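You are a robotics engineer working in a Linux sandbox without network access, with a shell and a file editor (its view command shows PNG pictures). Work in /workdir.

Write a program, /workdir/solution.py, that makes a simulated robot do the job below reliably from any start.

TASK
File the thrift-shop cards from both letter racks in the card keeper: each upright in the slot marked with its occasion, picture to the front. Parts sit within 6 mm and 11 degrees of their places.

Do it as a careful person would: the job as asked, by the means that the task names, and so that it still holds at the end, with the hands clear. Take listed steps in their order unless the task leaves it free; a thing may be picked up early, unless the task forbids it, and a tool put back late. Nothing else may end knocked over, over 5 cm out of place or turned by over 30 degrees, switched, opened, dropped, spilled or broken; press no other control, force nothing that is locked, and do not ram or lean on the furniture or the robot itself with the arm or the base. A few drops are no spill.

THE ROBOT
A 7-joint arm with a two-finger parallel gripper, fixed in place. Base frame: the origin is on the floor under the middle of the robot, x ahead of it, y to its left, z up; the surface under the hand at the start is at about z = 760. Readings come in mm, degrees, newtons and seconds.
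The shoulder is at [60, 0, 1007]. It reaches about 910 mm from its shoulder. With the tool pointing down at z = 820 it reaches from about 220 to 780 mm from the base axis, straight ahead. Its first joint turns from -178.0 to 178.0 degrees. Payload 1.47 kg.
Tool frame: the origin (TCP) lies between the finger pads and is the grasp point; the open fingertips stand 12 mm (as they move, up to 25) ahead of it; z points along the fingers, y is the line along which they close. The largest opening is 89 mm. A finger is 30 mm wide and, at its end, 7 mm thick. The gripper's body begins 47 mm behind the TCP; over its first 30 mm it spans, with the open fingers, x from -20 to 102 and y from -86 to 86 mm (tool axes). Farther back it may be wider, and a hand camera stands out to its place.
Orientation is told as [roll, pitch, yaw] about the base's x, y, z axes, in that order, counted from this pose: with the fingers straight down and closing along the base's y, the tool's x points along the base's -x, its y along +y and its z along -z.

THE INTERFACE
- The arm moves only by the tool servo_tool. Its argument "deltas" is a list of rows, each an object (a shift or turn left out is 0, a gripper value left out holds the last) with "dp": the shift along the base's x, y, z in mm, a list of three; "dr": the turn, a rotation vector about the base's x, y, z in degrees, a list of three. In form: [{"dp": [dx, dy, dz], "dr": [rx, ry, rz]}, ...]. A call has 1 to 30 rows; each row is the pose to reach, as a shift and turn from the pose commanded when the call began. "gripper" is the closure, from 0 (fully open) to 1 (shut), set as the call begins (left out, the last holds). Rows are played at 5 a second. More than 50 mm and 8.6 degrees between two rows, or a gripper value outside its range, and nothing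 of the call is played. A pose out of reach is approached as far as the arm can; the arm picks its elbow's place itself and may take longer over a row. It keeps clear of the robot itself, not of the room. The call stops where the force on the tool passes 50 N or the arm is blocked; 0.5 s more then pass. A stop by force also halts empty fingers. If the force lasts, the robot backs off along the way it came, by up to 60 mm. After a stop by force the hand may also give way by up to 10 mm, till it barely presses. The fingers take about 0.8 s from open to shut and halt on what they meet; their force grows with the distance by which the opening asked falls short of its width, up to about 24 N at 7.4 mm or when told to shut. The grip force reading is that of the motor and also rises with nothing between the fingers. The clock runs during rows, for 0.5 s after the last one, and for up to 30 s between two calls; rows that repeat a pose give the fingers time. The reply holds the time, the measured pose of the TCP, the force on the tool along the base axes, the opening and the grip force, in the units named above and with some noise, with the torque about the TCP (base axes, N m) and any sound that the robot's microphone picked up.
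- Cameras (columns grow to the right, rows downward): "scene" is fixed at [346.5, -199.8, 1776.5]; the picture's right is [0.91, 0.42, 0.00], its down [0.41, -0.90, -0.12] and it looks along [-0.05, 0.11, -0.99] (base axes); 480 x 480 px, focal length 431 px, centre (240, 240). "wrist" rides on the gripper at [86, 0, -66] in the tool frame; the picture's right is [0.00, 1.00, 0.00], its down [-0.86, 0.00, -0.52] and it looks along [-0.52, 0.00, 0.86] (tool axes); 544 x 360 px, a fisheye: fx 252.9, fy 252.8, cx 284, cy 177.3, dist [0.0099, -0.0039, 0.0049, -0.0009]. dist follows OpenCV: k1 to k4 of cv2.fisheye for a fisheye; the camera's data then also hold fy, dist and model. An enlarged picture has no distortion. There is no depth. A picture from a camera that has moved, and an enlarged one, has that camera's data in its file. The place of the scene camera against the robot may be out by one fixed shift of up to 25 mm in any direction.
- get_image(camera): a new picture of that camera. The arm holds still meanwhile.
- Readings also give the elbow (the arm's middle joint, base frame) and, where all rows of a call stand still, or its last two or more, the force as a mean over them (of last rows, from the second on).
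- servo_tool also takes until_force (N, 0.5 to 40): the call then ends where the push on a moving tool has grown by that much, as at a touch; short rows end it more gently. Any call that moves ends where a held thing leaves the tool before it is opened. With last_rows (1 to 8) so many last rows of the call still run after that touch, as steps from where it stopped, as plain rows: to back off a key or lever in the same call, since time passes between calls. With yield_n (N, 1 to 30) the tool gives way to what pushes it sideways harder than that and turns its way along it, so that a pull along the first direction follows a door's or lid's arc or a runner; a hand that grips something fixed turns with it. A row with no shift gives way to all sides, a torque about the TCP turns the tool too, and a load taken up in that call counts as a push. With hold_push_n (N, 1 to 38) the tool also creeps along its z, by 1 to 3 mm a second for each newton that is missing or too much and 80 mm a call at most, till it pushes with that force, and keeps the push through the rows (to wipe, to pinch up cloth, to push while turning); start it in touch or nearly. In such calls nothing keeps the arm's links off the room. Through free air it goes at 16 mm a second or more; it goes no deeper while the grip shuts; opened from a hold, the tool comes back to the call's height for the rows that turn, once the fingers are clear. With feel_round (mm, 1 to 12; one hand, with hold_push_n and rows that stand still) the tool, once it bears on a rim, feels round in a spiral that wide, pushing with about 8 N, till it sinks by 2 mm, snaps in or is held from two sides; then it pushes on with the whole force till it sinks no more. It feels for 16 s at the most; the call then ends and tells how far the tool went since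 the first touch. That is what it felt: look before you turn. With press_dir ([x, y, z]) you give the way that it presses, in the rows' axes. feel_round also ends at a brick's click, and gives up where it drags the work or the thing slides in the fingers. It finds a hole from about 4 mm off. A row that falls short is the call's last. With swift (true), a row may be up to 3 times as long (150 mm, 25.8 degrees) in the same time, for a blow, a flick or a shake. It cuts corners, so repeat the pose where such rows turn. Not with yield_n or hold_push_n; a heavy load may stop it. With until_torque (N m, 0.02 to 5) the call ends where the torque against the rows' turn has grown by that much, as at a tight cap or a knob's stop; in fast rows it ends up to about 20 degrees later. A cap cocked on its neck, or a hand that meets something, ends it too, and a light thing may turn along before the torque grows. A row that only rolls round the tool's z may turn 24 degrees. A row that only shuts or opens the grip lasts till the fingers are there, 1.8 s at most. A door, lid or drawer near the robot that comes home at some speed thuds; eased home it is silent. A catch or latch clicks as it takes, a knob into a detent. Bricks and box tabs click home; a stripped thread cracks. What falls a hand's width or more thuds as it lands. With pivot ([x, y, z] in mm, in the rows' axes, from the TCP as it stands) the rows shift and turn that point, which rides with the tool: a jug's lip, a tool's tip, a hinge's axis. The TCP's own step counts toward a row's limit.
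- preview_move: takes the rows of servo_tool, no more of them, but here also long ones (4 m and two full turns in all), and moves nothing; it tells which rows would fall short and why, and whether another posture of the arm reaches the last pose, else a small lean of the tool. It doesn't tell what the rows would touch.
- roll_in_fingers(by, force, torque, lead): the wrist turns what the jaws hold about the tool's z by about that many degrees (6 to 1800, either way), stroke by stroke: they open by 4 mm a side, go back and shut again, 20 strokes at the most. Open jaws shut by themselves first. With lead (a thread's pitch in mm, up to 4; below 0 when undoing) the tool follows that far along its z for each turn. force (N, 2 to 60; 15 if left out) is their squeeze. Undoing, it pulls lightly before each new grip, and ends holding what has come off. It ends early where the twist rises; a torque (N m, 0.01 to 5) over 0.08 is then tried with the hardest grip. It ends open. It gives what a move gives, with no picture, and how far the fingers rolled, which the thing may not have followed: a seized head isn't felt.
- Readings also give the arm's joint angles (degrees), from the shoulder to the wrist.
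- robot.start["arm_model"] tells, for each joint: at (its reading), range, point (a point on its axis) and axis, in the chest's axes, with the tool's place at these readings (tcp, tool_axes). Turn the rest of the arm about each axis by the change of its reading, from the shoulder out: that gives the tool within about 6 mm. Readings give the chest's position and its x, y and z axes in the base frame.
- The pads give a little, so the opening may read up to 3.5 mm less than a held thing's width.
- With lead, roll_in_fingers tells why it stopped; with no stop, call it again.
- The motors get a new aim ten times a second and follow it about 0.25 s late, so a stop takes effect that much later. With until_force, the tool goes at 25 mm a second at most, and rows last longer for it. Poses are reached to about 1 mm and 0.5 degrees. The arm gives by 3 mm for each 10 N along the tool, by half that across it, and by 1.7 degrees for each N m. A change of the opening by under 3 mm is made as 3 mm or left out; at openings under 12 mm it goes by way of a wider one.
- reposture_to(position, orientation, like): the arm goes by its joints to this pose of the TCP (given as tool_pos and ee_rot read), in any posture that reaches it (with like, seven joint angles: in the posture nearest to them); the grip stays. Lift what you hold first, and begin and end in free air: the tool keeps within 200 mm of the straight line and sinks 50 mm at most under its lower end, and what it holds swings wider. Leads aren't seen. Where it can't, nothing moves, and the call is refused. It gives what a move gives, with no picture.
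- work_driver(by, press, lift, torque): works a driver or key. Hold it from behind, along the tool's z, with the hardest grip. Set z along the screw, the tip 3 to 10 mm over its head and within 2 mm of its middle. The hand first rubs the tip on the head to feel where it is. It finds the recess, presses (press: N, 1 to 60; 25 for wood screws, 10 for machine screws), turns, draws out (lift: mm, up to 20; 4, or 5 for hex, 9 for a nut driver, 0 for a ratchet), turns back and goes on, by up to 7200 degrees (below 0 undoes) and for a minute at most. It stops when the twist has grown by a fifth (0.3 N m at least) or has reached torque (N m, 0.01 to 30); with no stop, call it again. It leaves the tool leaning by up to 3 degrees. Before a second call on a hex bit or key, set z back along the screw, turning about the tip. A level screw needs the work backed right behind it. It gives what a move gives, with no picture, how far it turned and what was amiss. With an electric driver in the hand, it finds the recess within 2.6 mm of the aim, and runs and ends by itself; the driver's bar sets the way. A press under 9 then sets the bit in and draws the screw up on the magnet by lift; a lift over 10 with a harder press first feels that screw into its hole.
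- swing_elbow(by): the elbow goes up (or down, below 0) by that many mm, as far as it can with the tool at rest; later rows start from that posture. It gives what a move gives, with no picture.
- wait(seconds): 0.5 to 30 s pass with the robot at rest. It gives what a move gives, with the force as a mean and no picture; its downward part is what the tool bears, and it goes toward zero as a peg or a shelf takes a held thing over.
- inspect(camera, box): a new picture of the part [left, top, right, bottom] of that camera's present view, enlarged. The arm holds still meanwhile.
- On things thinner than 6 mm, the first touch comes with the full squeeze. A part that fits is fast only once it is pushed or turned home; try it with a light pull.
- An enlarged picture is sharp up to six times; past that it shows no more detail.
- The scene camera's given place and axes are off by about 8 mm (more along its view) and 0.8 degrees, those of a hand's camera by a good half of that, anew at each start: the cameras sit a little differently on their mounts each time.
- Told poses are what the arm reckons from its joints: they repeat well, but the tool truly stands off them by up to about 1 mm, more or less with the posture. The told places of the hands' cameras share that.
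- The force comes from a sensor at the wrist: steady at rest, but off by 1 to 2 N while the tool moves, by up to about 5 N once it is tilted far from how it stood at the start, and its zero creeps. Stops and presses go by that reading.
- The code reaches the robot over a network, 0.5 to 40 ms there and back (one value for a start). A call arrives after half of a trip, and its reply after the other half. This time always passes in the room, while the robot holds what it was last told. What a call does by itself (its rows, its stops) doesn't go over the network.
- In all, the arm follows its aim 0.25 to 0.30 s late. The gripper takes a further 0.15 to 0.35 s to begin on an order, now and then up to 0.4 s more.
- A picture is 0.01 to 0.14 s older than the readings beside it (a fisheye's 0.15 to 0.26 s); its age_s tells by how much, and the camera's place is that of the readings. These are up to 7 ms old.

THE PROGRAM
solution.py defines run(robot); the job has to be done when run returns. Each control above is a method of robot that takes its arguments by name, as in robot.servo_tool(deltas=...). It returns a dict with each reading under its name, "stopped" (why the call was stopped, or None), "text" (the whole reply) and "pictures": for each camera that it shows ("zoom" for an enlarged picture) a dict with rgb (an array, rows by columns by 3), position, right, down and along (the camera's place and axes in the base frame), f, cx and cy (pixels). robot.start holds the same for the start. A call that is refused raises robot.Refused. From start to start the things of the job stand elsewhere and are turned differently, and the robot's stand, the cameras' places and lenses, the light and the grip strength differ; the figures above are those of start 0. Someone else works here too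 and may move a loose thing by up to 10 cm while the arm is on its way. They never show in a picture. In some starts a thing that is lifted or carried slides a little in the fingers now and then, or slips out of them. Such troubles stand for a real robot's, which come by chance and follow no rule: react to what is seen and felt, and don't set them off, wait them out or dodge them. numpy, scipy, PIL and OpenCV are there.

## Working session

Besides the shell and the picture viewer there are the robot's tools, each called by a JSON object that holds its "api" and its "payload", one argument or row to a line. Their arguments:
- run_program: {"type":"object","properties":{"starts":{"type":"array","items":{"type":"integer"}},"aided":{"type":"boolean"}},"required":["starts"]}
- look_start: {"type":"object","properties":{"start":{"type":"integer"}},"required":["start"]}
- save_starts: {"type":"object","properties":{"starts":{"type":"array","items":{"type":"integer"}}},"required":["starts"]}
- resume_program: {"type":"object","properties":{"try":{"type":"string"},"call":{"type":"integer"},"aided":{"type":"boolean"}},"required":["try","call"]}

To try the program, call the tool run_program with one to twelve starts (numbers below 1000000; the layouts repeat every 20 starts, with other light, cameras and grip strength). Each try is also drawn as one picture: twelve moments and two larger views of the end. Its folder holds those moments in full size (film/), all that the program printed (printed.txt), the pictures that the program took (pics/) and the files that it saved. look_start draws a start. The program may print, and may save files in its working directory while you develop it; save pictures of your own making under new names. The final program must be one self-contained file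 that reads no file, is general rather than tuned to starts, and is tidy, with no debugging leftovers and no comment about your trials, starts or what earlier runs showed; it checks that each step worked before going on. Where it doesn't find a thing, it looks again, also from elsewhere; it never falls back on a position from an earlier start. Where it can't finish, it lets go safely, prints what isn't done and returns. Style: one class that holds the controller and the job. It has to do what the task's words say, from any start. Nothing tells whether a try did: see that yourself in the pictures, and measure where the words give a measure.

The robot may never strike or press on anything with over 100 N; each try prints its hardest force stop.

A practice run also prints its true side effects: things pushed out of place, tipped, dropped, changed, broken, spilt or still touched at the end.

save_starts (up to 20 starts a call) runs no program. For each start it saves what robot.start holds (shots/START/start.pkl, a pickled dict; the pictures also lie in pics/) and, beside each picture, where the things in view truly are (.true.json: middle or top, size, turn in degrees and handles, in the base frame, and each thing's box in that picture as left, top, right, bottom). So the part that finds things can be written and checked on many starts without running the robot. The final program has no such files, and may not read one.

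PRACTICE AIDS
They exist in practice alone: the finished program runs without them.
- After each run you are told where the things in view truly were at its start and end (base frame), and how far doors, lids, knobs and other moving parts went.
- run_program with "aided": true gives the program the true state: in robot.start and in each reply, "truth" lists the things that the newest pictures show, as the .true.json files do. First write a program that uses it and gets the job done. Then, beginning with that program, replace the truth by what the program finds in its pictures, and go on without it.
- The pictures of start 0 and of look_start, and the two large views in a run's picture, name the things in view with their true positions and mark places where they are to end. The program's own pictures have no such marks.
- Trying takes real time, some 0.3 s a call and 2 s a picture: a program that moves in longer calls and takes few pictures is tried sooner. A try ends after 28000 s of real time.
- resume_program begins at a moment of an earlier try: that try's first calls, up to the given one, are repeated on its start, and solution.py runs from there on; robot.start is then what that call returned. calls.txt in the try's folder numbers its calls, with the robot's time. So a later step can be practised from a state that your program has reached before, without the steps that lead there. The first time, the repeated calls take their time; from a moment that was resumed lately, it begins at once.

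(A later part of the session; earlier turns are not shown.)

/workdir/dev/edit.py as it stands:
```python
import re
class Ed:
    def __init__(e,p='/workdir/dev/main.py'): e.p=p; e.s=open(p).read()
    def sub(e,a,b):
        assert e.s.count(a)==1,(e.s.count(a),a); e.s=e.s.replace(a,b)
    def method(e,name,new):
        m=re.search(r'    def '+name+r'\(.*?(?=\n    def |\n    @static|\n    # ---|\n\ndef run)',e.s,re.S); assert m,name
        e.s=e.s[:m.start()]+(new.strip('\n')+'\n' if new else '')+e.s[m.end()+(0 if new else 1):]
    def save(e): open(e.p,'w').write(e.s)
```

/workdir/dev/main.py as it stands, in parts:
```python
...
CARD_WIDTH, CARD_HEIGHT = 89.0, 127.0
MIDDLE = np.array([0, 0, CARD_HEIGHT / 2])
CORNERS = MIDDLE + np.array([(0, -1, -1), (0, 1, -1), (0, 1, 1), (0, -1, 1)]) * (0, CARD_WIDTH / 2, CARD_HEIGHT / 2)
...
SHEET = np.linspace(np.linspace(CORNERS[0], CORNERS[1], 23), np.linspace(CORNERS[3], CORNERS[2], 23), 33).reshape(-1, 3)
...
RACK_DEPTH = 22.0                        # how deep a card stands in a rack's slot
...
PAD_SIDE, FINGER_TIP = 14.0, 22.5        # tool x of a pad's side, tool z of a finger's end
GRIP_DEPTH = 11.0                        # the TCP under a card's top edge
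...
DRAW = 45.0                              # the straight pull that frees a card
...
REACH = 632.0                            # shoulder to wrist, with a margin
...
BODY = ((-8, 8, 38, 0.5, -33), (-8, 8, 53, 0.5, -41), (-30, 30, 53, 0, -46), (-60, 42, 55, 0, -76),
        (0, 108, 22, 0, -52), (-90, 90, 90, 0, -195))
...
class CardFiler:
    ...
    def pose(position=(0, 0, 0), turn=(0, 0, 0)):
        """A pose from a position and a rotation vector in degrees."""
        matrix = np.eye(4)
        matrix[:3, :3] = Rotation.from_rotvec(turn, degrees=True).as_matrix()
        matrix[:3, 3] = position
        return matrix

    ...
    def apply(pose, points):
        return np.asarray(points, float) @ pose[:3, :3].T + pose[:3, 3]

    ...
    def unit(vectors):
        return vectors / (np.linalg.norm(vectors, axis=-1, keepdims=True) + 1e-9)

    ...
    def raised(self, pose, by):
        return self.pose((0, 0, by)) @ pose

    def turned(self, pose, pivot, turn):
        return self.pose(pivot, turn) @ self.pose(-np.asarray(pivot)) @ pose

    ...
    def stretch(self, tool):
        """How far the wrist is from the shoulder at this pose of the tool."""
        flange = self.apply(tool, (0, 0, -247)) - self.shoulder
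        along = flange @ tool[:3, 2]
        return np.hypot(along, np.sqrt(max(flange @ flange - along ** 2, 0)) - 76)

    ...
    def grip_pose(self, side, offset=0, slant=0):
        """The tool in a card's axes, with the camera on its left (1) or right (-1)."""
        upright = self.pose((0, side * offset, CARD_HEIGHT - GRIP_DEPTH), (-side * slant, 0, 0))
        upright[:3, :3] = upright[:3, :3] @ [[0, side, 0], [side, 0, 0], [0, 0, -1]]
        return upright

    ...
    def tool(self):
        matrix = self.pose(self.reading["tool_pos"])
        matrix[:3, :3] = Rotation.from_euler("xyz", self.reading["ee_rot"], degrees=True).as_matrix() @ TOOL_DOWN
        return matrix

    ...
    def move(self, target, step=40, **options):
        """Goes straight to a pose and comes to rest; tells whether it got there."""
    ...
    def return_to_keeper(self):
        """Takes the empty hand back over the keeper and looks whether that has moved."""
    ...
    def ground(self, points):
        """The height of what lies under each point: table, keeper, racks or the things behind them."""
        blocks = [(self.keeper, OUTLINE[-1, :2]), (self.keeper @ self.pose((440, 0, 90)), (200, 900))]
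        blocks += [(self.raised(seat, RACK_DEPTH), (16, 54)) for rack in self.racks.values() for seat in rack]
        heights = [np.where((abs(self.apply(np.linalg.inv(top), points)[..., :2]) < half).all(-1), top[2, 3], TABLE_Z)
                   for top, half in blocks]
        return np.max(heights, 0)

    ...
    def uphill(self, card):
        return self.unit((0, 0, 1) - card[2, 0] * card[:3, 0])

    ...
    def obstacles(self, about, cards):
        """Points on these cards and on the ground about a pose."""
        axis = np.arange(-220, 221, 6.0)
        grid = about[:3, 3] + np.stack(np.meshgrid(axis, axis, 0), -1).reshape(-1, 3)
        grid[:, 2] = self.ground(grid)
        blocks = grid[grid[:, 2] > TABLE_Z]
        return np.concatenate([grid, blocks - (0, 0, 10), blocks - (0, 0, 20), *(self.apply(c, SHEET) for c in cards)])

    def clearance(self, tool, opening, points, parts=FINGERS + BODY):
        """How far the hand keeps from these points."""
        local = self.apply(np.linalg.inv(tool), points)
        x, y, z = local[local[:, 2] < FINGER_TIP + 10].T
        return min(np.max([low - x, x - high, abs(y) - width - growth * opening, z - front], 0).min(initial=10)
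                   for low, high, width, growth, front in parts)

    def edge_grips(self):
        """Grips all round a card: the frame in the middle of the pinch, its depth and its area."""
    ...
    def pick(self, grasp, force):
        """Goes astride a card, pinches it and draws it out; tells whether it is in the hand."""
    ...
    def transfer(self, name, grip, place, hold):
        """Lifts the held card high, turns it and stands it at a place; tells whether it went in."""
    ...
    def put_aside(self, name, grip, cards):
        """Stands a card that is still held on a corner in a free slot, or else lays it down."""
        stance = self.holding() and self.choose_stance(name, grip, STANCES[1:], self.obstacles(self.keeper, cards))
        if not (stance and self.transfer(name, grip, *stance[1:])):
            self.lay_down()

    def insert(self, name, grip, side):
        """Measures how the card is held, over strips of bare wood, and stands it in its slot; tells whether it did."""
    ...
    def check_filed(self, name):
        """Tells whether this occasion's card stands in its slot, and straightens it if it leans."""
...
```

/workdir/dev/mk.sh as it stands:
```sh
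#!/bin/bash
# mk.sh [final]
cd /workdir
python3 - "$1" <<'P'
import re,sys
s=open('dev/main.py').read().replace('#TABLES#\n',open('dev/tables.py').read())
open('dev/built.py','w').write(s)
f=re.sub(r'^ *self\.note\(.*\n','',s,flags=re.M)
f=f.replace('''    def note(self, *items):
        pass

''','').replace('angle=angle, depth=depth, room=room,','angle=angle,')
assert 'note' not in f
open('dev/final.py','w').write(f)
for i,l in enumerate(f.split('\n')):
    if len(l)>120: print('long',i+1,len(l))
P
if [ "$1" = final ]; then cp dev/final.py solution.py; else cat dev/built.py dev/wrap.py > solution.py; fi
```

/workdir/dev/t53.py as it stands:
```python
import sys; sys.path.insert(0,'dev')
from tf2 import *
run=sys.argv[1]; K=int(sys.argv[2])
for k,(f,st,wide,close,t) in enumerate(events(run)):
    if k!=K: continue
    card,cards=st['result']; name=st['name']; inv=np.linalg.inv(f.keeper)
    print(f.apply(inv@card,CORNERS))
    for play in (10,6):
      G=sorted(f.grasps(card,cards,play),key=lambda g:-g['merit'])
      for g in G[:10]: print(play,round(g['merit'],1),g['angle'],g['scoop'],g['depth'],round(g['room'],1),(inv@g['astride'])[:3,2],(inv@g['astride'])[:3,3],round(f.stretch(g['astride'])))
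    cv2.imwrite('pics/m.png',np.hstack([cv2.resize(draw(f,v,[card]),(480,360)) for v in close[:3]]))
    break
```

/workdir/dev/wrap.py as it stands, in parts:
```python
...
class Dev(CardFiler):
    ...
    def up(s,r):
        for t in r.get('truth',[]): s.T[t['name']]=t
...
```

```bash
cd /workdir/dev; cp main.py main_v6.py; cat > e30.py <<'EOF'
from edit import Ed
e=Ed()
e.sub('''        self.disturbed = False   # whether''','''        self.missed = []     # poses of the tool at which a fallen card could not be taken
        self.disturbed = False   # whether''')
e.method('seat_of','''
    def tipped_up(self, card, angle, pivot_height=0):
        """A leaning card, tipped toward upright about a point this far up from its lowest corner."""
        corners = self.apply(card, CORNERS)
        pivot = corners[np.argmin(corners[:, 2])] + self.uphill(card) * pivot_height
        return self.turned(card, pivot, angle * self.unit(np.cross(card[:3, 0], card[:3, 0] * (1, 1, 0))))

    def seat_of(self, card):
        """Where a card that leans in a slot would stand upright in its middle; any other stays."""
        corners = self.apply(card, CORNERS)
        if self.lean(card) > 11.5 or (self.ground(corners) - corners[:, 2]).max() < RACK_DEPTH / 2:
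            return card
        return self.tipped_up(card, self.lean(card), RACK_DEPTH / 2)

    @staticmethod
    def lean(card):
        return np.degrees(np.arcsin(min(abs(card[2, 0]), 1)))
''')
e.method('grasps','''
    def grasp(self, card, grip, middle, scoop, play):
        """The tool astride a fallen card, its pose for the pinch and the pull after it, for a tool that is this much
        steeper than the card. It scoops a lying card at the pinch's middle and tips a leaning one up."""
        if self.lean(card) < 45:
            seat = self.tipped_up(self.seat_of(card), scoop)
            return self.astride(card, seat, grip), seat @ grip, DRAW * self.uphill(seat)
        astride = card @ self.turned(grip, middle[:3, 3], middle[:3, 1] * np.sign(card[2, 0]) * scoop)
        closing = np.sign(scoop * astride[2, 1]) * (play / 2 + 2)
        return astride, astride @ self.pose((0, closing, 0)), 2 * MIDDLE

    def grasps(self, card, cards, play):
        """The best clear grasp of a fallen card from each way."""
        scoops = [scoop for scoop in (0, 15, 30, 45) if scoop < self.lean(self.seat_of(card)) + 3]
        points, sheet = self.obstacles(card, cards), self.apply(card, SHEET)
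        best = {}
        for (angle, middle, depth, area), side, scoop in itertools.product(self.edge_grips(), (1, -1), scoops):
            grip = middle @ self.pose((0, 0, FINGER_TIP - depth / 2 + GRIP_DEPTH - CARD_HEIGHT)) @ self.grip_pose(side)
            astride, pinch, pull = self.grasp(card, grip, middle, scoop, play)
            if astride[2, 2] > -0.5 or self.stretch(astride) > REACH + 6:
                continue
            opening = play + depth * np.sin(np.radians(scoop))
            ahead = astride @ self.pose((0, 0, -DRAW))
            room = min(self.clearance(astride, opening, points), self.clearance(astride, opening, sheet, BODY))
            if room > 1.5:
                room = min(room, self.clearance(pinch, opening, points),
                           *(self.clearance(self.raised(ahead, rise), opening, sheet) for rise in (0, 25, 50)))
            misses = sum(self.apart(astride, other) < 12 for other in self.missed)
            merit = (min(room, 5) + min(area, 600) / 150 - 3 * astride[2, 2] - scoop / 12 - 1.5 * misses
                     - self.random.random() / 2)
            if room > 1.5 and merit > best.get((angle, side, scoop), {"merit": -99})["merit"]:
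                best[angle, side, scoop] = dict(merit=merit, grip=grip, scoop=scoop, opening=opening, astride=astride,
                                                pinch=pinch, pull=pull, angle=angle, depth=depth, room=room)
        return list(best.values())
''')
e.method('distance','''
    def apart(self, one, other):
        """How far two poses of the tool differ, at the TCP or at a held card's foot."""
        points = [(0, 0, 0), (CARD_WIDTH / 2, 0, CARD_HEIGHT)]
        return np.linalg.norm(self.apply(one - other, points), axis=1).max()

    def distance(self, pose):
        return self.apart(pose, self.tool())
''')
e.sub('''        if (self.move(astride @ self.pose((0, 0, -DRAW)), 10, until_force=4) and self.move(astride, 5, until_force=3)
                and self.move(pinch, 4)):
''','''        if self.move(astride @ self.pose((0, 0, -DRAW)), 10, until_force=4):
            self.move(astride, 5, until_force=3)
        if self.distance(astride) < 4 and self.move(pinch, 4):
''')
e.sub('''            if self.pick(grasp, 8):
                self.parked.pop(name, None)
                if not self.transfer(name, grasp["grip"], place, hold):
                    self.put_aside(name, grasp["grip"], cards)
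                points.insert(0, self.aim[:3, 3])
                if turn == 0:
                    self.return_to_keeper()
                    if self.check_filed(name):
                        return True
''','''            if not self.pick(grasp, 8):
                self.missed.append(grasp["astride"])
                continue
            self.parked.pop(name, None)
            if not self.transfer(name, grasp["grip"], place, hold):
                self.put_aside(name, grasp["grip"], cards)
            points.insert(0, self.aim[:3, 3])
            if turn == 0:
                self.return_to_keeper()
                if self.check_filed(name):
                    return True
''')
e.save()
EOF
python3 e30.py; cd ..; sed -i "s/'angle=angle, depth=depth, room=room,','angle=angle,'/'angle=angle, depth=depth, room=room)','angle=angle)'/" dev/mk.sh; bash dev/mk.sh; cat dev/off.py | head -20; time python3 dev/t53.py runs/034_start230 5;  time python3 dev/t53.py runs/034_start223 7
```

```text
import sys,pickle,glob; sys.path.insert(0,'dev')
from built import *
np.set_printoptions(precision=2,suppress=True,linewidth=200)
class Rb:
    def __init__(s,n): s.start=pickle.load(open(f'shots/{int(n)%20}/start.pkl','rb'))
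class Off(CardFiler):
    def __init__(s,run):
        CardFiler.__init__(s,Rb(run.split('start')[-1])); s.L=pickle.load(open(run+'/log.pkl','rb')); s.notes=[]; s.run_=run
    def at(s,i):
        s.i=i; t,r=s.L[i]; s.mount_error=r['err']; s.keeper=r['keeper']; s._tool=r['tool']; s.notes=[]; return r
    def tool(s): return getattr(s,'_tool',None) if hasattr(s,'_tool') else CardFiler.tool(s)
    def v(s,i): return s.view(s.L[i][1]['pictures']['zoom'],s.L[i][1]['err'])
    def look(s,*a,**k): s.i+=1; return s.v(s.i-1)
    def note(s,*a): s.notes.append(a)
    def idx(s,tag): return [i for i,(t,r) in enumerate(s.L) if t.startswith(tag)]
    def truth(s,i): return {t['name']:t for t in (s.L[i][1]['truth'] or [])}
[[ -29.5  -165.81   -1.11]
 [ -35.09  -76.99   -0.18]
 [  28.4   -74.14  109.78]
 [  33.99 -162.96  108.85]]
10 10.7 -45 0 33 5.8 [-0.31 -0.72 -0.62] [  33.07 -138.61  110.17] 638
10 10.6 0 15 33 10.0 [-0.26 -0.01 -0.97] [  28.46 -158.71   99.81] 631
10 10.6 0 15 24 10.0 [-0.26 -0.01 -0.97] [  32.33 -148.53  107.7 ] 636
10 10.5 -15 15 33 10.0 [-0.23 -0.26 -0.94] [  28.87 -134.49  103.41] 616
10 10.3 -15 15 24 10.0 [-0.23 -0.26 -0.94] [  33.07 -131.97  110.96] 622
10 10.1 -30 15 33 8.0 [-0.19 -0.5  -0.84] [  32.33 -152.29  107.25] 605
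10 9.5 0 30 24 6.7 [-0.    0.01 -1.  ] [  30.44 -118.59  108.01] 564
10 9.4 -45 15 33 5.8 [-0.14 -0.71 -0.69] [  33.07 -138.61  110.17] 592
10 9.4 0 30 24 10.0 [-0.    0.01 -1.  ] [  32.33 -148.53  107.7 ] 570
10 9.4 -15 30 24 10.0 [ 0.02 -0.25 -0.97] [  33.07 -131.97  110.96] 557
6 10.6 0 15 33 6.7 [-0.26 -0.01 -0.97] [  25.94 -118.79  100.22] 624
6 10.6 0 15 33 6.7 [-0.26 -0.01 -0.97] [  25.94 -118.79  100.22] 624
6 10.6 -15 15 24 10.0 [-0.23 -0.26 -0.94] [  32.15 -121.8   110.57] 621
6 10.5 -15 15 33 10.0 [-0.23 -0.26 -0.94] [  30.23 -155.12  103.29] 618
6 10.4 -45 0 33 5.8 [-0.31 -0.72 -0.62] [  33.07 -138.61  110.17] 638
6 10.2 -30 15 33 6.3 [-0.19 -0.5  -0.84] [  29.69 -118.31  106.75] 605
6 9.6 -45 15 33 6.2 [-0.14 -0.71 -0.69] [  32.63 -123.46  111.21] 594
6 9.4 0 30 33 10.0 [-0.    0.01 -1.  ] [  27.83 -148.73   99.91] 564
6 9.4 15 30 33 5.2 [-0.02  0.27 -0.96] [  28.12 -123.55  103.42] 575
6 9.4 -15 30 24 10.0 [ 0.02 -0.25 -0.97] [  32.15 -121.8   110.57] 556
[[-160.91   42.12  -31.26]
 [ -80.28   42.62    6.42]
 [ -80.82  169.62    5.91]
 [-161.45  169.12  -31.76]]
10 5.2 -180 45 11 4.7 [ 0.3   0.71 -0.64] [-116.59   35.93    2.73] 192
10 5.0 -180 45 11 4.7 [ 0.3   0.71 -0.64] [-116.59   35.93    2.73] 192
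10 2.0 165 45 11 2.9 [ 0.46  0.68 -0.57] [-124.54   33.16   -0.98] 158
10 1.5 165 45 11 2.1 [ 0.46  0.68 -0.57] [-124.54   33.16   -0.98] 158
6 5.6 -180 45 11 5.0 [ 0.3   0.71 -0.64] [-116.59   35.93    2.73] 192
6 5.6 -180 45 11 5.0 [ 0.3   0.71 -0.64] [-116.59   35.93    2.73] 192
6 2.2 -150 45 16 1.9 [-0.02  0.61 -0.79] [-118.84   34.34   -0.27] 250
6 2.2 165 45 11 2.9 [ 0.46  0.68 -0.57] [-124.54   33.16   -0.98] 158
6 2.2 -150 45 16 1.9 [-0.02  0.61 -0.79] [-118.84   34.34   -0.27] 250
6 2.1 -165 45 11 2.4 [ 0.13  0.68 -0.72] [-126.74   33.14   -2.01] 216
6 1.8 -165 45 11 2.4 [ 0.13  0.68 -0.72] [-126.74   33.14   -2.01] 216
6 1.4 165 45 11 2.1 [ 0.46  0.68 -0.57] [-124.54   33.16   -0.98] 158
real	0m7.022s
user	0m6.809s
sys	0m0.400s

real	0m11.144s
user	0m10.776s
sys	0m0.532s
```

```bash
cd /workdir; bash dev/mk.sh; cat dev/drop.py >> solution.py; echo "MOST=3; DROP_P=1; WEIGHTS=[1,4,3,3,0]" >> solution.py
```

```text
(no output)
```

{"api": "run_program", "payload": {
  "starts": [223,230,241,242,245,247,249,252,255,259],
  "aided": true
}}

```text
start 223: the program ran to its end; ended at 1137 s after 587 calls; force stops 0; side effects: none; picture: runs/035_start223/film.png
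truly, at the start (base frame, mm): small halloween card middle [353.0, 269.0, 829.0], turned -77.0 degrees; small thank-you card middle [383.0, 276.0, 835.0], turned -77.0 degrees; small new home card middle [412.0, 283.0, 841.0], turned -77.0 degrees; small christmas card middle [441.0, 290.0, 847.0], turned -77.0 degrees; small new baby card middle [470.0, 296.0, 853.0], turned -77.0 degrees; small valentine card middle [500.0, 303.0, 859.0], turned -77.0 degrees; small wedding card middle [355.0, -256.0, 829.0], turned -97.0 degrees; small good luck card middle [385.0, -260.0, 835.0], turned -97.0 degrees; small birthday card middle [415.0, -263.0, 841.0], turned -97.0 degrees; small easter card middle [444.0, -267.0, 847.0], turned -97.0 degrees; small get-well card middle [474.0, -271.0, 853.0], turned -97.0 degrees; card keeper middle [480.0, 10.0, 776.0], turned -90.0 degrees; short letter rack middle [409.0, -263.0, 786.0], turned -97.0 degrees; long letter rack middle [421.0, 285.0, 789.0], turned -77.0 degrees
truly, at the end (base frame, mm): small halloween card middle [353.0, 269.0, 829.0], turned -77.0 degrees; small thank-you card middle [383.0, 276.0, 835.0], turned -77.0 degrees; small new home card middle [412.0, 283.0, 841.0], turned -77.0 degrees; small christmas card middle [441.0, 290.0, 847.0], turned -77.0 degrees; small new baby card middle [470.0, 296.0, 853.0], turned -77.0 degrees; small valentine card middle [499.0, 303.0, 859.0], turned -77.0 degrees; small wedding card middle [530.0, 63.0, 831.0], turned -90.0 degrees; small good luck card middle [497.0, -43.0, 831.0], turned -90.0 degrees; small birthday card middle [437.0, 63.0, 831.0], turned -90.0 degrees; small easter card middle [407.0, -43.0, 831.0], turned -90.0 degrees; small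 get-well card middle [474.0, -271.0, 853.0], turned -97.0 degrees; card keeper middle [480.0, 10.0, 776.0], turned -90.0 degrees; short letter rack middle [409.0, -263.0, 786.0], turned -97.0 degrees; long letter rack middle [421.0, 285.0, 789.0], turned -77.0 degrees; front leaf of the bethlehem card middle [762.0, -139.0, 772.0], turned to -0.0 degrees (shut 0.0, open 180.0); bethlehem card middle [762.0, -139.0, 771.0], turned 1.0 degrees
truly, parts that move: front leaf of the gold-bordered star card turns from 0 (shut) to 180 (open) degrees: -0 at the start, -0 to -0 on the way, -0 at the end; front leaf of the bethlehem card turns from 0 (shut) to 180 (open) degrees: -0 at the start, -0 to -0 on the way, -0 at the end; front leaf of the navy silent night card turns from 0 (shut) to 180 (open) degrees: -0 at the start, -0 to -0 on the way, -0 at the end; journal cover turns from 0 (shut) to 192 (open) degrees: -0 at the start, -0 to -0 on the way, -0 at the end; front leaf of the blue best-wishes card turns from 0 (shut) to 180 (open) degrees: -0 at the start, -0 to -0 on the way, -0 at the end; front leaf of the blue holy night card turns from 0 (shut) to 180 (open) degrees: 0.1 at the start, 0.1 to 0.1 on the way, 0.1 at the end; flap of the kraft envelope turns from 0 (shut) to 180 (open) degrees: -0 at the start, -0 to -0 on the way, -0 at the end

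start 230: the program ran to its end; ended at 1313 s after 685 calls; force stops 0; side effects: none; picture: runs/035_start230/film.png
truly, at the start (base frame, mm): small halloween card middle [155.0, 576.0, 829.0], turned -39.0 degrees; small thank-you card middle [173.0, 599.0, 835.0], turned -39.0 degrees; small new home card middle [192.0, 623.0, 841.0], turned -39.0 degrees; small christmas card middle [211.0, 646.0, 847.0], turned -39.0 degrees; small new baby card middle [230.0, 669.0, 853.0], turned -39.0 degrees; small valentine card middle [248.0, 693.0, 859.0], turned -39.0 degrees; small wedding card middle [543.0, 185.0, 829.0], turned -43.0 degrees; small good luck card middle [564.0, 207.0, 835.0], turned -43.0 degrees; small birthday card middle [584.0, 229.0, 841.0], turned -43.0 degrees; small easter card middle [604.0, 251.0, 847.0], turned -43.0 degrees; small get-well card middle [625.0, 273.0, 853.0], turned -43.0 degrees; short letter rack middle [580.0, 225.0, 786.0], turned -43.0 degrees; card keeper middle [438.0, 453.0, 776.0], turned -45.0 degrees
truly, at the end (base frame, mm): small halloween card middle [155.0, 576.0, 829.0], turned -39.0 degrees; small thank-you card middle [173.0, 599.0, 835.0], turned -39.0 degrees; small new home card middle [192.0, 623.0, 841.0], turned -39.0 degrees; small christmas card middle [211.0, 646.0, 847.0], turned -39.0 degrees; small new baby card middle [230.0, 669.0, 853.0], turned -39.0 degrees; small valentine card middle [248.0, 693.0, 859.0], turned -39.0 degrees; small wedding card middle [434.0, 524.0, 831.0], turned -45.0 degrees; small good luck card middle [490.0, 430.0, 831.0], turned -45.0 degrees; small birthday card middle [372.0, 458.0, 831.0], turned -45.0 degrees; small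 easter card middle [423.0, 365.0, 831.0], turned -45.0 degrees; small get-well card middle [627.0, 274.0, 853.0], turned -44.0 degrees; card keeper middle [438.0, 453.0, 776.0], turned -45.0 degrees; short letter rack middle [581.0, 227.0, 786.0], turned -44.0 degrees; long letter rack middle [198.0, 630.0, 789.0], turned -39.0 degrees; front leaf of the bethlehem card middle [743.0, 547.0, 772.0], turned to -0.0 degrees (shut 0.0, open 180.0); bethlehem card middle [743.0, 547.0, 771.0], turned 46.0 degrees
truly, parts that move: front leaf of the bethlehem card turns from 0 (shut) to 180 (open) degrees: -0 at the start, -0 to -0 on the way, -0 at the end; front leaf of the gold-bordered star card turns from 0 (shut) to 180 (open) degrees: -0 at the start, -0 to -0 on the way, -0 at the end; front leaf of the navy silent night card turns from 0 (shut) to 180 (open) degrees: -0 at the start, -0 to -0 on the way, -0 at the end; journal cover turns from 0 (shut) to 192 (open) degrees: -0 at the start, -0 to -0 on the way, -0 at the end; front leaf of the blue best-wishes card turns from 0 (shut) to 180 (open) degrees: -0 at the start, -0 to -0 on the way, -0 at the end; flap of the kraft envelope turns from 0 (shut) to 180 (open) degrees: -0 at the start, -0 to -0 on the way, -0 at the end; flap of the cream envelope turns from 0 (shut) to 180 (open) degrees: 0.3 at the start, 0.3 to 0.3 on the way, 0.3 at the end

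start 241: the program ran to its end; ended at 1626 s after 818 calls; force stops 0; side effects: none; picture: runs/035_start241/film.png
truly, at the start (base frame, mm): small halloween card middle [377.0, 229.0, 829.0], turned -96.0 degrees; small thank-you card middle [407.0, 225.0, 835.0], turned -96.0 degrees; small new home card middle [437.0, 222.0, 841.0], turned -96.0 degrees; small christmas card middle [467.0, 218.0, 847.0], turned -96.0 degrees; small new baby card middle [497.0, 215.0, 853.0], turned -96.0 degrees; small valentine card middle [527.0, 212.0, 859.0], turned -96.0 degrees; small wedding card middle [387.0, -303.0, 829.0], turned -88.0 degrees; small good luck card middle [417.0, -302.0, 835.0], turned -88.0 degrees; small birthday card middle [447.0, -301.0, 841.0], turned -88.0 degrees; small easter card middle [477.0, -300.0, 847.0], turned -88.0 degrees; small get-well card middle [507.0, -299.0, 853.0], turned -88.0 degrees; long letter rack middle [446.0, 221.0, 789.0], turned -96.0 degrees; card keeper middle [480.0, -40.0, 776.0], turned -90.0 degrees
truly, at the end (base frame, mm): small halloween card middle [424.0, -93.0, 831.0], turned -90.0 degrees; small thank-you card middle [460.0, 12.0, 831.0], turned -90.0 degrees; small new home card middle [521.0, -94.0, 831.0], turned -90.0 degrees; small christmas card middle [400.0, 9.0, 831.0], turned -90.0 degrees; small new baby card middle [497.0, 215.0, 853.0], turned -97.0 degrees; small valentine card middle [527.0, 212.0, 859.0], turned -97.0 degrees; small wedding card middle [387.0, -303.0, 829.0], turned -88.0 degrees; small good luck card middle [417.0, -302.0, 835.0], turned -88.0 degrees; small birthday card middle [447.0, -301.0, 841.0], turned -88.0 degrees; small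 easter card middle [477.0, -300.0, 847.0], turned -88.0 degrees; small get-well card middle [507.0, -299.0, 853.0], turned -88.0 degrees; card keeper middle [474.0, -42.0, 776.0], turned -90.0 degrees; long letter rack middle [446.0, 221.0, 789.0], turned -97.0 degrees; short letter rack middle [441.0, -301.0, 786.0], turned -88.0 degrees; white coffee mug middle [772.0, 145.0, 820.0], turned -83.0 degrees; red coaster middle [775.0, 164.0, 762.0], turned -90.0 degrees
truly, parts that move: front leaf of the bethlehem card turns from 0 (shut) to 180 (open) degrees: -0 at the start, -0 to -0 on the way, -0 at the end; front leaf of the gold-bordered star card turns from 0 (shut) to 180 (open) degrees: -0 at the start, -0 to -0 on the way, -0 at the end; front leaf of the navy silent night card turns from 0 (shut) to 180 (open) degrees: -0 at the start, -0 to -0 on the way, -0 at the end; journal cover turns from 0 (shut) to 192 (open) degrees: -0 at the start, -0 to -0 on the way, -0 at the end; front leaf of the blue best-wishes card turns from 0 (shut) to 180 (open) degrees: -0 at the start, -0 to -0 on the way, -0 at the end; flap of the cream envelope turns from 0 (shut) to 180 (open) degrees: 0.3 at the start, 0.3 to 0.3 on the way, 0.3 at the end; front leaf of the blue holy night card turns from 0 (shut) to 180 (open) degrees: 0.1 at the start, 0.1 to 0.1 on the way, 0.1 at the end; front leaf of the birthday card turns from 0 (shut) to 180 (open) degrees: -0 at the start, -0 to -0 on the way, -0 at the end

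start 242: the program ran to its end; ended at 1542 s after 823 calls; force stops 0; side effects: none; picture: runs/035_start242/film.png
truly, at the start (base frame, mm): small halloween card middle [201.0, 593.0, 829.0], turned -56.0 degrees; small thank-you card middle [226.0, 610.0, 835.0], turned -56.0 degrees; small new home card middle [251.0, 627.0, 841.0], turned -56.0 degrees; small christmas card middle [276.0, 644.0, 847.0], turned -56.0 degrees; small new baby card middle [301.0, 660.0, 853.0], turned -56.0 degrees; small valentine card middle [326.0, 677.0, 859.0], turned -56.0 degrees; small wedding card middle [548.0, 179.0, 829.0], turned -35.0 degrees; small good luck card middle [565.0, 204.0, 835.0], turned -35.0 degrees; small birthday card middle [583.0, 228.0, 841.0], turned -35.0 degrees; small easter card middle [600.0, 253.0, 847.0], turned -35.0 degrees; small get-well card middle [617.0, 277.0, 853.0], turned -35.0 degrees; card keeper middle [438.0, 453.0, 776.0], turned -45.0 degrees; long letter rack middle [259.0, 632.0, 789.0], turned -56.0 degrees
truly, at the end (base frame, mm): small halloween card middle [201.0, 593.0, 829.0], turned -56.0 degrees; small thank-you card middle [226.0, 610.0, 835.0], turned -56.0 degrees; small new home card middle [251.0, 627.0, 841.0], turned -56.0 degrees; small christmas card middle [276.0, 644.0, 847.0], turned -56.0 degrees; small new baby card middle [301.0, 660.0, 853.0], turned -56.0 degrees; small valentine card middle [325.0, 679.0, 859.0], turned -56.0 degrees; small wedding card middle [436.0, 522.0, 831.0], turned -45.0 degrees; small good luck card middle [490.0, 426.0, 831.0], turned -45.0 degrees; small birthday card middle [369.0, 461.0, 831.0], turned -45.0 degrees; small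 easter card middle [423.0, 365.0, 831.0], turned -45.0 degrees; small get-well card middle [620.0, 280.0, 853.0], turned -37.0 degrees; card keeper middle [438.0, 453.0, 776.0], turned -45.0 degrees; short letter rack middle [581.0, 228.0, 786.0], turned -37.0 degrees; long letter rack middle [259.0, 632.0, 789.0], turned -56.0 degrees; front leaf of the bethlehem card middle [743.0, 547.0, 772.0], turned to -0.0 degrees (shut 0.0, open 180.0); bethlehem card middle [743.0, 547.0, 771.0], turned 46.0 degrees
truly, parts that move: front leaf of the bethlehem card turns from 0 (shut) to 180 (open) degrees: -0 at the start, -0 to -0 on the way, -0 at the end; front leaf of the gold-bordered star card turns from 0 (shut) to 180 (open) degrees: -0 at the start, -0 to -0 on the way, -0 at the end; journal cover turns from 0 (shut) to 192 (open) degrees: -0 at the start, -0 to -0 on the way, -0 at the end; front leaf of the blue best-wishes card turns from 0 (shut) to 180 (open) degrees: -0 at the start, -0 to -0 on the way, -0 at the end; front leaf of the navy silent night card turns from 0 (shut) to 180 (open) degrees: -0 at the start, -0 to -0 on the way, -0 at the end; flap of the cream envelope turns from 0 (shut) to 180 (open) degrees: 0.3 at the start, 0.3 to 0.3 on the way, 0.3 at the end; third journal page turns from 0 (shut) to 178 (open) degrees: -0 at the start, -0 to -0 on the way, -0 at the end

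start 245: the program ran to its end; ended at 1271 s after 652 calls; force stops 0; side effects: none; picture: runs/035_start245/film.png
truly, at the start (base frame, mm): small halloween card middle [355.0, 212.0, 829.0], turned -94.0 degrees; small thank-you card middle [385.0, 210.0, 835.0], turned -94.0 degrees; small new home card middle [415.0, 209.0, 841.0], turned -94.0 degrees; small christmas card middle [445.0, 207.0, 847.0], turned -94.0 degrees; small new baby card middle [475.0, 205.0, 853.0], turned -94.0 degrees; small valentine card middle [505.0, 203.0, 859.0], turned -94.0 degrees; small wedding card middle [354.0, -302.0, 829.0], turned -94.0 degrees; small good luck card middle [384.0, -304.0, 835.0], turned -94.0 degrees; small birthday card middle [413.0, -306.0, 841.0], turned -94.0 degrees; small easter card middle [443.0, -308.0, 847.0], turned -94.0 degrees; small get-well card middle [473.0, -310.0, 853.0], turned -94.0 degrees; card keeper middle [430.0, -40.0, 776.0], turned -90.0 degrees; short letter rack middle [408.0, -306.0, 786.0], turned -94.0 degrees
truly, at the end (base frame, mm): small halloween card middle [387.0, -91.0, 831.0], turned -90.0 degrees; small thank-you card middle [417.0, 12.0, 831.0], turned -90.0 degrees; small new home card middle [477.0, -92.0, 831.0], turned -90.0 degrees; small christmas card middle [357.0, 11.0, 831.0], turned -90.0 degrees; small new baby card middle [475.0, 205.0, 853.0], turned -94.0 degrees; small valentine card middle [505.0, 203.0, 859.0], turned -94.0 degrees; small wedding card middle [354.0, -302.0, 829.0], turned -94.0 degrees; small good luck card middle [383.0, -304.0, 835.0], turned -94.0 degrees; small birthday card middle [413.0, -306.0, 841.0], turned -94.0 degrees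; small easter card middle [443.0, -308.0, 847.0], turned -94.0 degrees; small get-well card middle [473.0, -310.0, 853.0], turned -94.0 degrees; card keeper middle [430.0, -40.0, 776.0], turned -90.0 degrees; long letter rack middle [424.0, 208.0, 789.0], turned -94.0 degrees; short letter rack middle [408.0, -306.0, 786.0], turned -94.0 degrees; white coffee mug middle [722.0, 145.0, 820.0], turned -83.0 degrees; red coaster middle [724.0, 164.0, 762.0], turned -90.0 degrees
truly, parts that move: front leaf of the gold-bordered star card turns from 0 (shut) to 180 (open) degrees: -0 at the start, -0 to -0 on the way, -0 at the end; front leaf of the bethlehem card turns from 0 (shut) to 180 (open) degrees: -0 at the start, -0 to -0 on the way, -0 at the end; front leaf of the navy silent night card turns from 0 (shut) to 180 (open) degrees: -0 at the start, -0 to -0 on the way, -0 at the end; journal cover turns from 0 (shut) to 192 (open) degrees: -0 at the start, -0 to -0 on the way, -0 at the end; front leaf of the blue best-wishes card turns from 0 (shut) to 180 (open) degrees: -0 at the start, -0 to -0 on the way, -0 at the end; flap of the cream envelope turns from 0 (shut) to 180 (open) degrees: 0.3 at the start, 0.3 to 0.3 on the way, 0.3 at the end; flap of the kraft envelope turns from 0 (shut) to 180 (open) degrees: -0 at the start, -0 to -0 on the way, -0 at the end

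start 247: the program ran to its end; ended at 1718 s after 885 calls; force stops 0; side effects: none; picture: runs/035_start247/film.png
truly, at the start (base frame, mm): small halloween card middle [89.0, 482.0, 829.0], turned -45.0 degrees; small thank-you card middle [110.0, 504.0, 835.0], turned -45.0 degrees; small new home card middle [132.0, 525.0, 841.0], turned -45.0 degrees; small christmas card middle [153.0, 546.0, 847.0], turned -45.0 degrees; small new baby card middle [174.0, 568.0, 853.0], turned -45.0 degrees; small valentine card middle [195.0, 589.0, 859.0], turned -45.0 degrees; small wedding card middle [485.0, 135.0, 829.0], turned -45.0 degrees; small good luck card middle [507.0, 156.0, 835.0], turned -45.0 degrees; small birthday card middle [528.0, 177.0, 841.0], turned -45.0 degrees; small easter card middle [549.0, 198.0, 847.0], turned -45.0 degrees; small get-well card middle [570.0, 219.0, 853.0], turned -45.0 degrees; card keeper middle [368.0, 382.0, 776.0], turned -45.0 degrees; short letter rack middle [524.0, 173.0, 786.0], turned -45.0 degrees
truly, at the end (base frame, mm): small halloween card middle [89.0, 482.0, 829.0], turned -45.0 degrees; small thank-you card middle [110.0, 504.0, 835.0], turned -45.0 degrees; small new home card middle [132.0, 525.0, 841.0], turned -45.0 degrees; small christmas card middle [153.0, 546.0, 847.0], turned -45.0 degrees; small new baby card middle [174.0, 568.0, 853.0], turned -45.0 degrees; small valentine card middle [195.0, 589.0, 859.0], turned -45.0 degrees; small wedding card middle [363.0, 453.0, 831.0], turned -45.0 degrees; small good luck card middle [418.0, 356.0, 831.0], turned -45.0 degrees; small birthday card middle [300.0, 388.0, 831.0], turned -45.0 degrees; small easter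 card middle [353.0, 293.0, 831.0], turned -45.0 degrees; small get-well card middle [570.0, 219.0, 853.0], turned -45.0 degrees; card keeper middle [368.0, 382.0, 776.0], turned -45.0 degrees; short letter rack middle [523.0, 172.0, 786.0], turned -45.0 degrees; long letter rack middle [138.0, 532.0, 789.0], turned -45.0 degrees; front leaf of the bethlehem card middle [673.0, 476.0, 772.0], turned to -0.0 degrees (shut 0.0, open 180.0); bethlehem card middle [673.0, 476.0, 771.0], turned 46.0 degrees
truly, parts that move: front leaf of the bethlehem card turns from 0 (shut) to 180 (open) degrees: -0 at the start, -0 to -0 on the way, -0 at the end; front leaf of the gold-bordered star card turns from 0 (shut) to 180 (open) degrees: -0 at the start, -0 to -0 on the way, -0 at the end; front leaf of the navy silent night card turns from 0 (shut) to 180 (open) degrees: -0 at the start, -0 to -0 on the way, -0 at the end; journal cover turns from 0 (shut) to 192 (open) degrees: -0 at the start, -0 to -0 on the way, -0 at the end; front leaf of the blue best-wishes card turns from 0 (shut) to 180 (open) degrees: -0 at the start, -0 to -0 on the way, -0 at the end; front leaf of the blue holy night card turns from 0 (shut) to 180 (open) degrees: 0.1 at the start, 0.1 to 0.1 on the way, 0.1 at the end; flap of the cream envelope turns from 0 (shut) to 180 (open) degrees: 0.3 at the start, 0.3 to 0.3 on the way, 0.3 at the end; front leaf of the birthday card turns from 0 (shut) to 180 (open) degrees: -0 at the start, -0 to -0 on the way, -0 at the end

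start 249: the program ran to its end; ended at 1109 s after 581 calls; force stops 0; side effects: none; picture: runs/035_start249/film.png
truly, at the start (base frame, mm): small halloween card middle [368.0, 314.0, 829.0], turned -62.0 degrees; small thank-you card middle [394.0, 328.0, 835.0], turned -62.0 degrees; small new home card middle [421.0, 342.0, 841.0], turned -62.0 degrees; small christmas card middle [447.0, 357.0, 847.0], turned -62.0 degrees; small new baby card middle [474.0, 371.0, 853.0], turned -62.0 degrees; small valentine card middle [500.0, 385.0, 859.0], turned -62.0 degrees; small wedding card middle [363.0, -207.0, 829.0], turned -82.0 degrees; small good luck card middle [393.0, -203.0, 835.0], turned -82.0 degrees; small birthday card middle [423.0, -199.0, 841.0], turned -82.0 degrees; small easter card middle [452.0, -195.0, 847.0], turned -82.0 degrees; small get-well card middle [482.0, -191.0, 853.0], turned -82.0 degrees; short letter rack middle [417.0, -200.0, 786.0], turned -82.0 degrees; card keeper middle [480.0, 60.0, 776.0], turned -90.0 degrees
truly, at the end (base frame, mm): small halloween card middle [368.0, 314.0, 829.0], turned -62.0 degrees; small thank-you card middle [394.0, 328.0, 835.0], turned -62.0 degrees; small new home card middle [421.0, 342.0, 841.0], turned -62.0 degrees; small christmas card middle [447.0, 357.0, 847.0], turned -62.0 degrees; small new baby card middle [474.0, 371.0, 853.0], turned -62.0 degrees; small valentine card middle [500.0, 385.0, 859.0], turned -62.0 degrees; small wedding card middle [527.0, 111.0, 831.0], turned -90.0 degrees; small good luck card middle [497.0, 9.0, 831.0], turned -90.0 degrees; small birthday card middle [437.0, 112.0, 831.0], turned -90.0 degrees; small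 easter card middle [407.0, 8.0, 831.0], turned -90.0 degrees; small get-well card middle [482.0, -190.0, 853.0], turned -82.0 degrees; card keeper middle [480.0, 60.0, 776.0], turned -90.0 degrees; short letter rack middle [417.0, -200.0, 786.0], turned -82.0 degrees; long letter rack middle [429.0, 347.0, 789.0], turned -62.0 degrees; front leaf of the bethlehem card middle [762.0, -89.0, 772.0], turned to -0.0 degrees (shut 0.0, open 180.0); bethlehem card middle [762.0, -89.0, 771.0], turned 1.0 degrees
truly, parts that move: front leaf of the gold-bordered star card turns from 0 (shut) to 180 (open) degrees: -0 at the start, -0 to -0 on the way, -0 at the end; front leaf of the bethlehem card turns from 0 (shut) to 180 (open) degrees: -0 at the start, -0 to -0 on the way, -0 at the end; front leaf of the navy silent night card turns from 0 (shut) to 180 (open) degrees: -0 at the start, -0 to -0 on the way, -0 at the end; journal cover turns from 0 (shut) to 192 (open) degrees: -0 at the start, -0 to -0 on the way, -0 at the end; front leaf of the blue best-wishes card turns from 0 (shut) to 180 (open) degrees: -0 at the start, -0 to -0 on the way, -0 at the end; front leaf of the blue holy night card turns from 0 (shut) to 180 (open) degrees: 0.1 at the start, 0.1 to 0.1 on the way, 0.1 at the end; front leaf of the birthday card turns from 0 (shut) to 180 (open) degrees: -0 at the start, -0 to -0 on the way, -0 at the end; front leaf of the misty landscape card turns from 0 (shut) to 180 (open) degrees: -0 at the start, -0 to -0 on the way, -0 at the end

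start 252: the program ran to its end; ended at 1473 s after 737 calls; force stops 0; side effects: none; picture: runs/035_start252/film.png
truly, at the start (base frame, mm): small halloween card middle [279.0, 507.0, 829.0], turned -37.0 degrees; small thank-you card middle [297.0, 531.0, 835.0], turned -37.0 degrees; small new home card middle [315.0, 555.0, 841.0], turned -37.0 degrees; small christmas card middle [333.0, 579.0, 847.0], turned -37.0 degrees; small new baby card middle [351.0, 603.0, 853.0], turned -37.0 degrees; small valentine card middle [369.0, 627.0, 859.0], turned -37.0 degrees; small wedding card middle [620.0, 126.0, 829.0], turned -50.0 degrees; small good luck card middle [642.0, 145.0, 835.0], turned -50.0 degrees; small birthday card middle [665.0, 165.0, 841.0], turned -50.0 degrees; small easter card middle [688.0, 184.0, 847.0], turned -50.0 degrees; small get-well card middle [711.0, 203.0, 853.0], turned -50.0 degrees; card keeper middle [509.0, 382.0, 776.0], turned -45.0 degrees; long letter rack middle [320.0, 562.0, 789.0], turned -37.0 degrees
truly, at the end (base frame, mm): small halloween card middle [509.0, 309.0, 831.0], turned -45.0 degrees; small thank-you card middle [456.0, 404.0, 831.0], turned -45.0 degrees; small new home card middle [579.0, 376.0, 831.0], turned -45.0 degrees; small christmas card middle [420.0, 366.0, 831.0], turned -45.0 degrees; small new baby card middle [350.0, 602.0, 853.0], turned -37.0 degrees; small valentine card middle [368.0, 626.0, 859.0], turned -37.0 degrees; small wedding card middle [619.0, 126.0, 829.0], turned -50.0 degrees; small good luck card middle [642.0, 145.0, 835.0], turned -50.0 degrees; small birthday card middle [665.0, 165.0, 841.0], turned -50.0 degrees; small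 easter card middle [688.0, 184.0, 847.0], turned -50.0 degrees; small get-well card middle [711.0, 203.0, 853.0], turned -50.0 degrees; card keeper middle [508.0, 381.0, 776.0], turned -45.0 degrees; long letter rack middle [320.0, 562.0, 789.0], turned -37.0 degrees; short letter rack middle [661.0, 161.0, 786.0], turned -50.0 degrees; white coffee mug middle [584.0, 720.0, 820.0], turned -38.0 degrees; red coaster middle [572.0, 735.0, 762.0], turned -45.0 degrees
truly, parts that move: front leaf of the bethlehem card turns from 0 (shut) to 180 (open) degrees: -0 at the start, -0 to -0 on the way, -0 at the end; front leaf of the gold-bordered star card turns from 0 (shut) to 180 (open) degrees: -0 at the start, -0 to -0 on the way, -0 at the end; front leaf of the navy silent night card turns from 0 (shut) to 180 (open) degrees: -0 at the start, -0 to -0 on the way, -0 at the end; journal cover turns from 0 (shut) to 192 (open) degrees: -0 at the start, -0 to -0 on the way, -0 at the end; front leaf of the blue best-wishes card turns from 0 (shut) to 180 (open) degrees: -0 at the start, -0 to -0 on the way, -0 at the end

start 255: the program ran to its end; ended at 125 s after 83 calls; force stops 0; side effects: none; picture: runs/035_start255/film.png
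truly, at the start (base frame, mm): small halloween card middle [303.0, 268.0, 829.0], turned -74.0 degrees; small thank-you card middle [332.0, 276.0, 835.0], turned -74.0 degrees; small new home card middle [361.0, 285.0, 841.0], turned -74.0 degrees; small christmas card middle [390.0, 293.0, 847.0], turned -74.0 degrees; small new baby card middle [419.0, 301.0, 853.0], turned -74.0 degrees; small valentine card middle [447.0, 309.0, 859.0], turned -74.0 degrees; small wedding card middle [365.0, -250.0, 829.0], turned -87.0 degrees; small good luck card middle [395.0, -248.0, 835.0], turned -87.0 degrees; small birthday card middle [425.0, -247.0, 841.0], turned -87.0 degrees; small easter card middle [455.0, -245.0, 847.0], turned -87.0 degrees; small get-well card middle [485.0, -244.0, 853.0], turned -87.0 degrees; long letter rack middle [370.0, 287.0, 789.0], turned -74.0 degrees; card keeper middle [430.0, 10.0, 776.0], turned -90.0 degrees; white coffee mug middle [722.0, 195.0, 820.0], turned -83.0 degrees
truly, at the end (base frame, mm): small halloween card middle [303.0, 268.0, 829.0], turned -74.0 degrees; small thank-you card middle [332.0, 276.0, 835.0], turned -74.0 degrees; small new home card middle [361.0, 285.0, 841.0], turned -74.0 degrees; small christmas card middle [390.0, 293.0, 847.0], turned -74.0 degrees; small new baby card middle [419.0, 301.0, 853.0], turned -74.0 degrees; small valentine card middle [447.0, 309.0, 859.0], turned -74.0 degrees; small wedding card middle [470.0, 64.0, 831.0], turned -90.0 degrees; small good luck card middle [395.0, -248.0, 835.0], turned -87.0 degrees; small birthday card middle [425.0, -247.0, 841.0], turned -87.0 degrees; small easter card middle [455.0, -245.0, 847.0], turned -87.0 degrees; small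 get-well card middle [485.0, -244.0, 853.0], turned -87.0 degrees; card keeper middle [430.0, 10.0, 776.0], turned -90.0 degrees; long letter rack middle [370.0, 287.0, 789.0], turned -74.0 degrees; white coffee mug middle [722.0, 195.0, 820.0], turned -83.0 degrees; front leaf of the gold-bordered star card middle [735.0, -82.0, 768.0], turned to -0.0 degrees (shut 0.0, open 180.0); red coaster middle [725.0, 214.0, 762.0], turned -90.0 degrees
truly, parts that move: front leaf of the bethlehem card turns from 0 (shut) to 180 (open) degrees: -0 at the start, -0 to -0 on the way, -0 at the end; front leaf of the gold-bordered star card turns from 0 (shut) to 180 (open) degrees: -0 at the start, -0 to -0 on the way, -0 at the end; front leaf of the navy silent night card turns from 0 (shut) to 180 (open) degrees: -0 at the start, -0 to -0 on the way, -0 at the end; journal cover turns from 0 (shut) to 192 (open) degrees: -0 at the start, -0 to -0 on the way, -0 at the end; front leaf of the blue best-wishes card turns from 0 (shut) to 180 (open) degrees: -0 at the start, -0 to -0 on the way, -0 at the end; flap of the kraft envelope turns from 0 (shut) to 180 (open) degrees: -0 at the start, -0 to -0 on the way, -0 at the end

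start 259: the program ran to its end; ended at 1827 s after 964 calls; force stops 0; side effects: none; picture: runs/035_start259/film.png
truly, at the start (base frame, mm): small halloween card middle [142.0, 597.0, 829.0], turned -58.0 degrees; small thank-you card middle [167.0, 612.0, 835.0], turned -58.0 degrees; small new home card middle [193.0, 628.0, 841.0], turned -58.0 degrees; small christmas card middle [218.0, 644.0, 847.0], turned -58.0 degrees; small new baby card middle [244.0, 660.0, 853.0], turned -58.0 degrees; small valentine card middle [269.0, 676.0, 859.0], turned -58.0 degrees; small wedding card middle [564.0, 216.0, 829.0], turned -45.0 degrees; small good luck card middle [585.0, 237.0, 835.0], turned -45.0 degrees; small birthday card middle [606.0, 259.0, 841.0], turned -45.0 degrees; small easter card middle [627.0, 280.0, 847.0], turned -45.0 degrees; small get-well card middle [649.0, 301.0, 853.0], turned -45.0 degrees; short letter rack middle [602.0, 255.0, 786.0], turned -45.0 degrees; card keeper middle [438.0, 453.0, 776.0], turned -45.0 degrees
truly, at the end (base frame, mm): small halloween card middle [142.0, 597.0, 829.0], turned -58.0 degrees; small thank-you card middle [167.0, 612.0, 835.0], turned -58.0 degrees; small new home card middle [193.0, 628.0, 841.0], turned -58.0 degrees; small christmas card middle [218.0, 644.0, 847.0], turned -58.0 degrees; small new baby card middle [244.0, 660.0, 853.0], turned -58.0 degrees; small valentine card middle [269.0, 676.0, 859.0], turned -58.0 degrees; small wedding card middle [435.0, 523.0, 831.0], turned -45.0 degrees; small good luck card middle [487.0, 428.0, 831.0], turned -45.0 degrees; small birthday card middle [372.0, 459.0, 831.0], turned -45.0 degrees; small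 easter card middle [424.0, 364.0, 831.0], turned -45.0 degrees; small get-well card middle [649.0, 301.0, 853.0], turned -45.0 degrees; card keeper middle [438.0, 453.0, 776.0], turned -45.0 degrees; short letter rack middle [602.0, 255.0, 786.0], turned -45.0 degrees; long letter rack middle [201.0, 633.0, 789.0], turned -58.0 degrees; front leaf of the bethlehem card middle [743.0, 547.0, 772.0], turned to -0.0 degrees (shut 0.0, open 180.0); bethlehem card middle [743.0, 547.0, 771.0], turned 46.0 degrees
truly, parts that move: front leaf of the bethlehem card turns from 0 (shut) to 180 (open) degrees: -0 at the start, -0 to -0 on the way, -0 at the end; front leaf of the gold-bordered star card turns from 0 (shut) to 180 (open) degrees: -0 at the start, -0 to -0 on the way, -0 at the end; front leaf of the navy silent night card turns from 0 (shut) to 180 (open) degrees: -0 at the start, -0 to -0 on the way, -0 at the end; journal cover turns from 0 (shut) to 192 (open) degrees: -0 at the start, -0 to -0 on the way, -0 at the end; front leaf of the blue best-wishes card turns from 0 (shut) to 180 (open) degrees: -0 at the start, -0 to -0 on the way, -0 at the end; front leaf of the blue holy night card turns from 0 (shut) to 180 (open) degrees: 0.1 at the start, 0.1 to 0.1 on the way, 0.1 at the end; flap of the cream envelope turns from 0 (shut) to 180 (open) degrees: 0.3 at the start, 0.3 to 0.3 on the way, 0.3 at the end
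```

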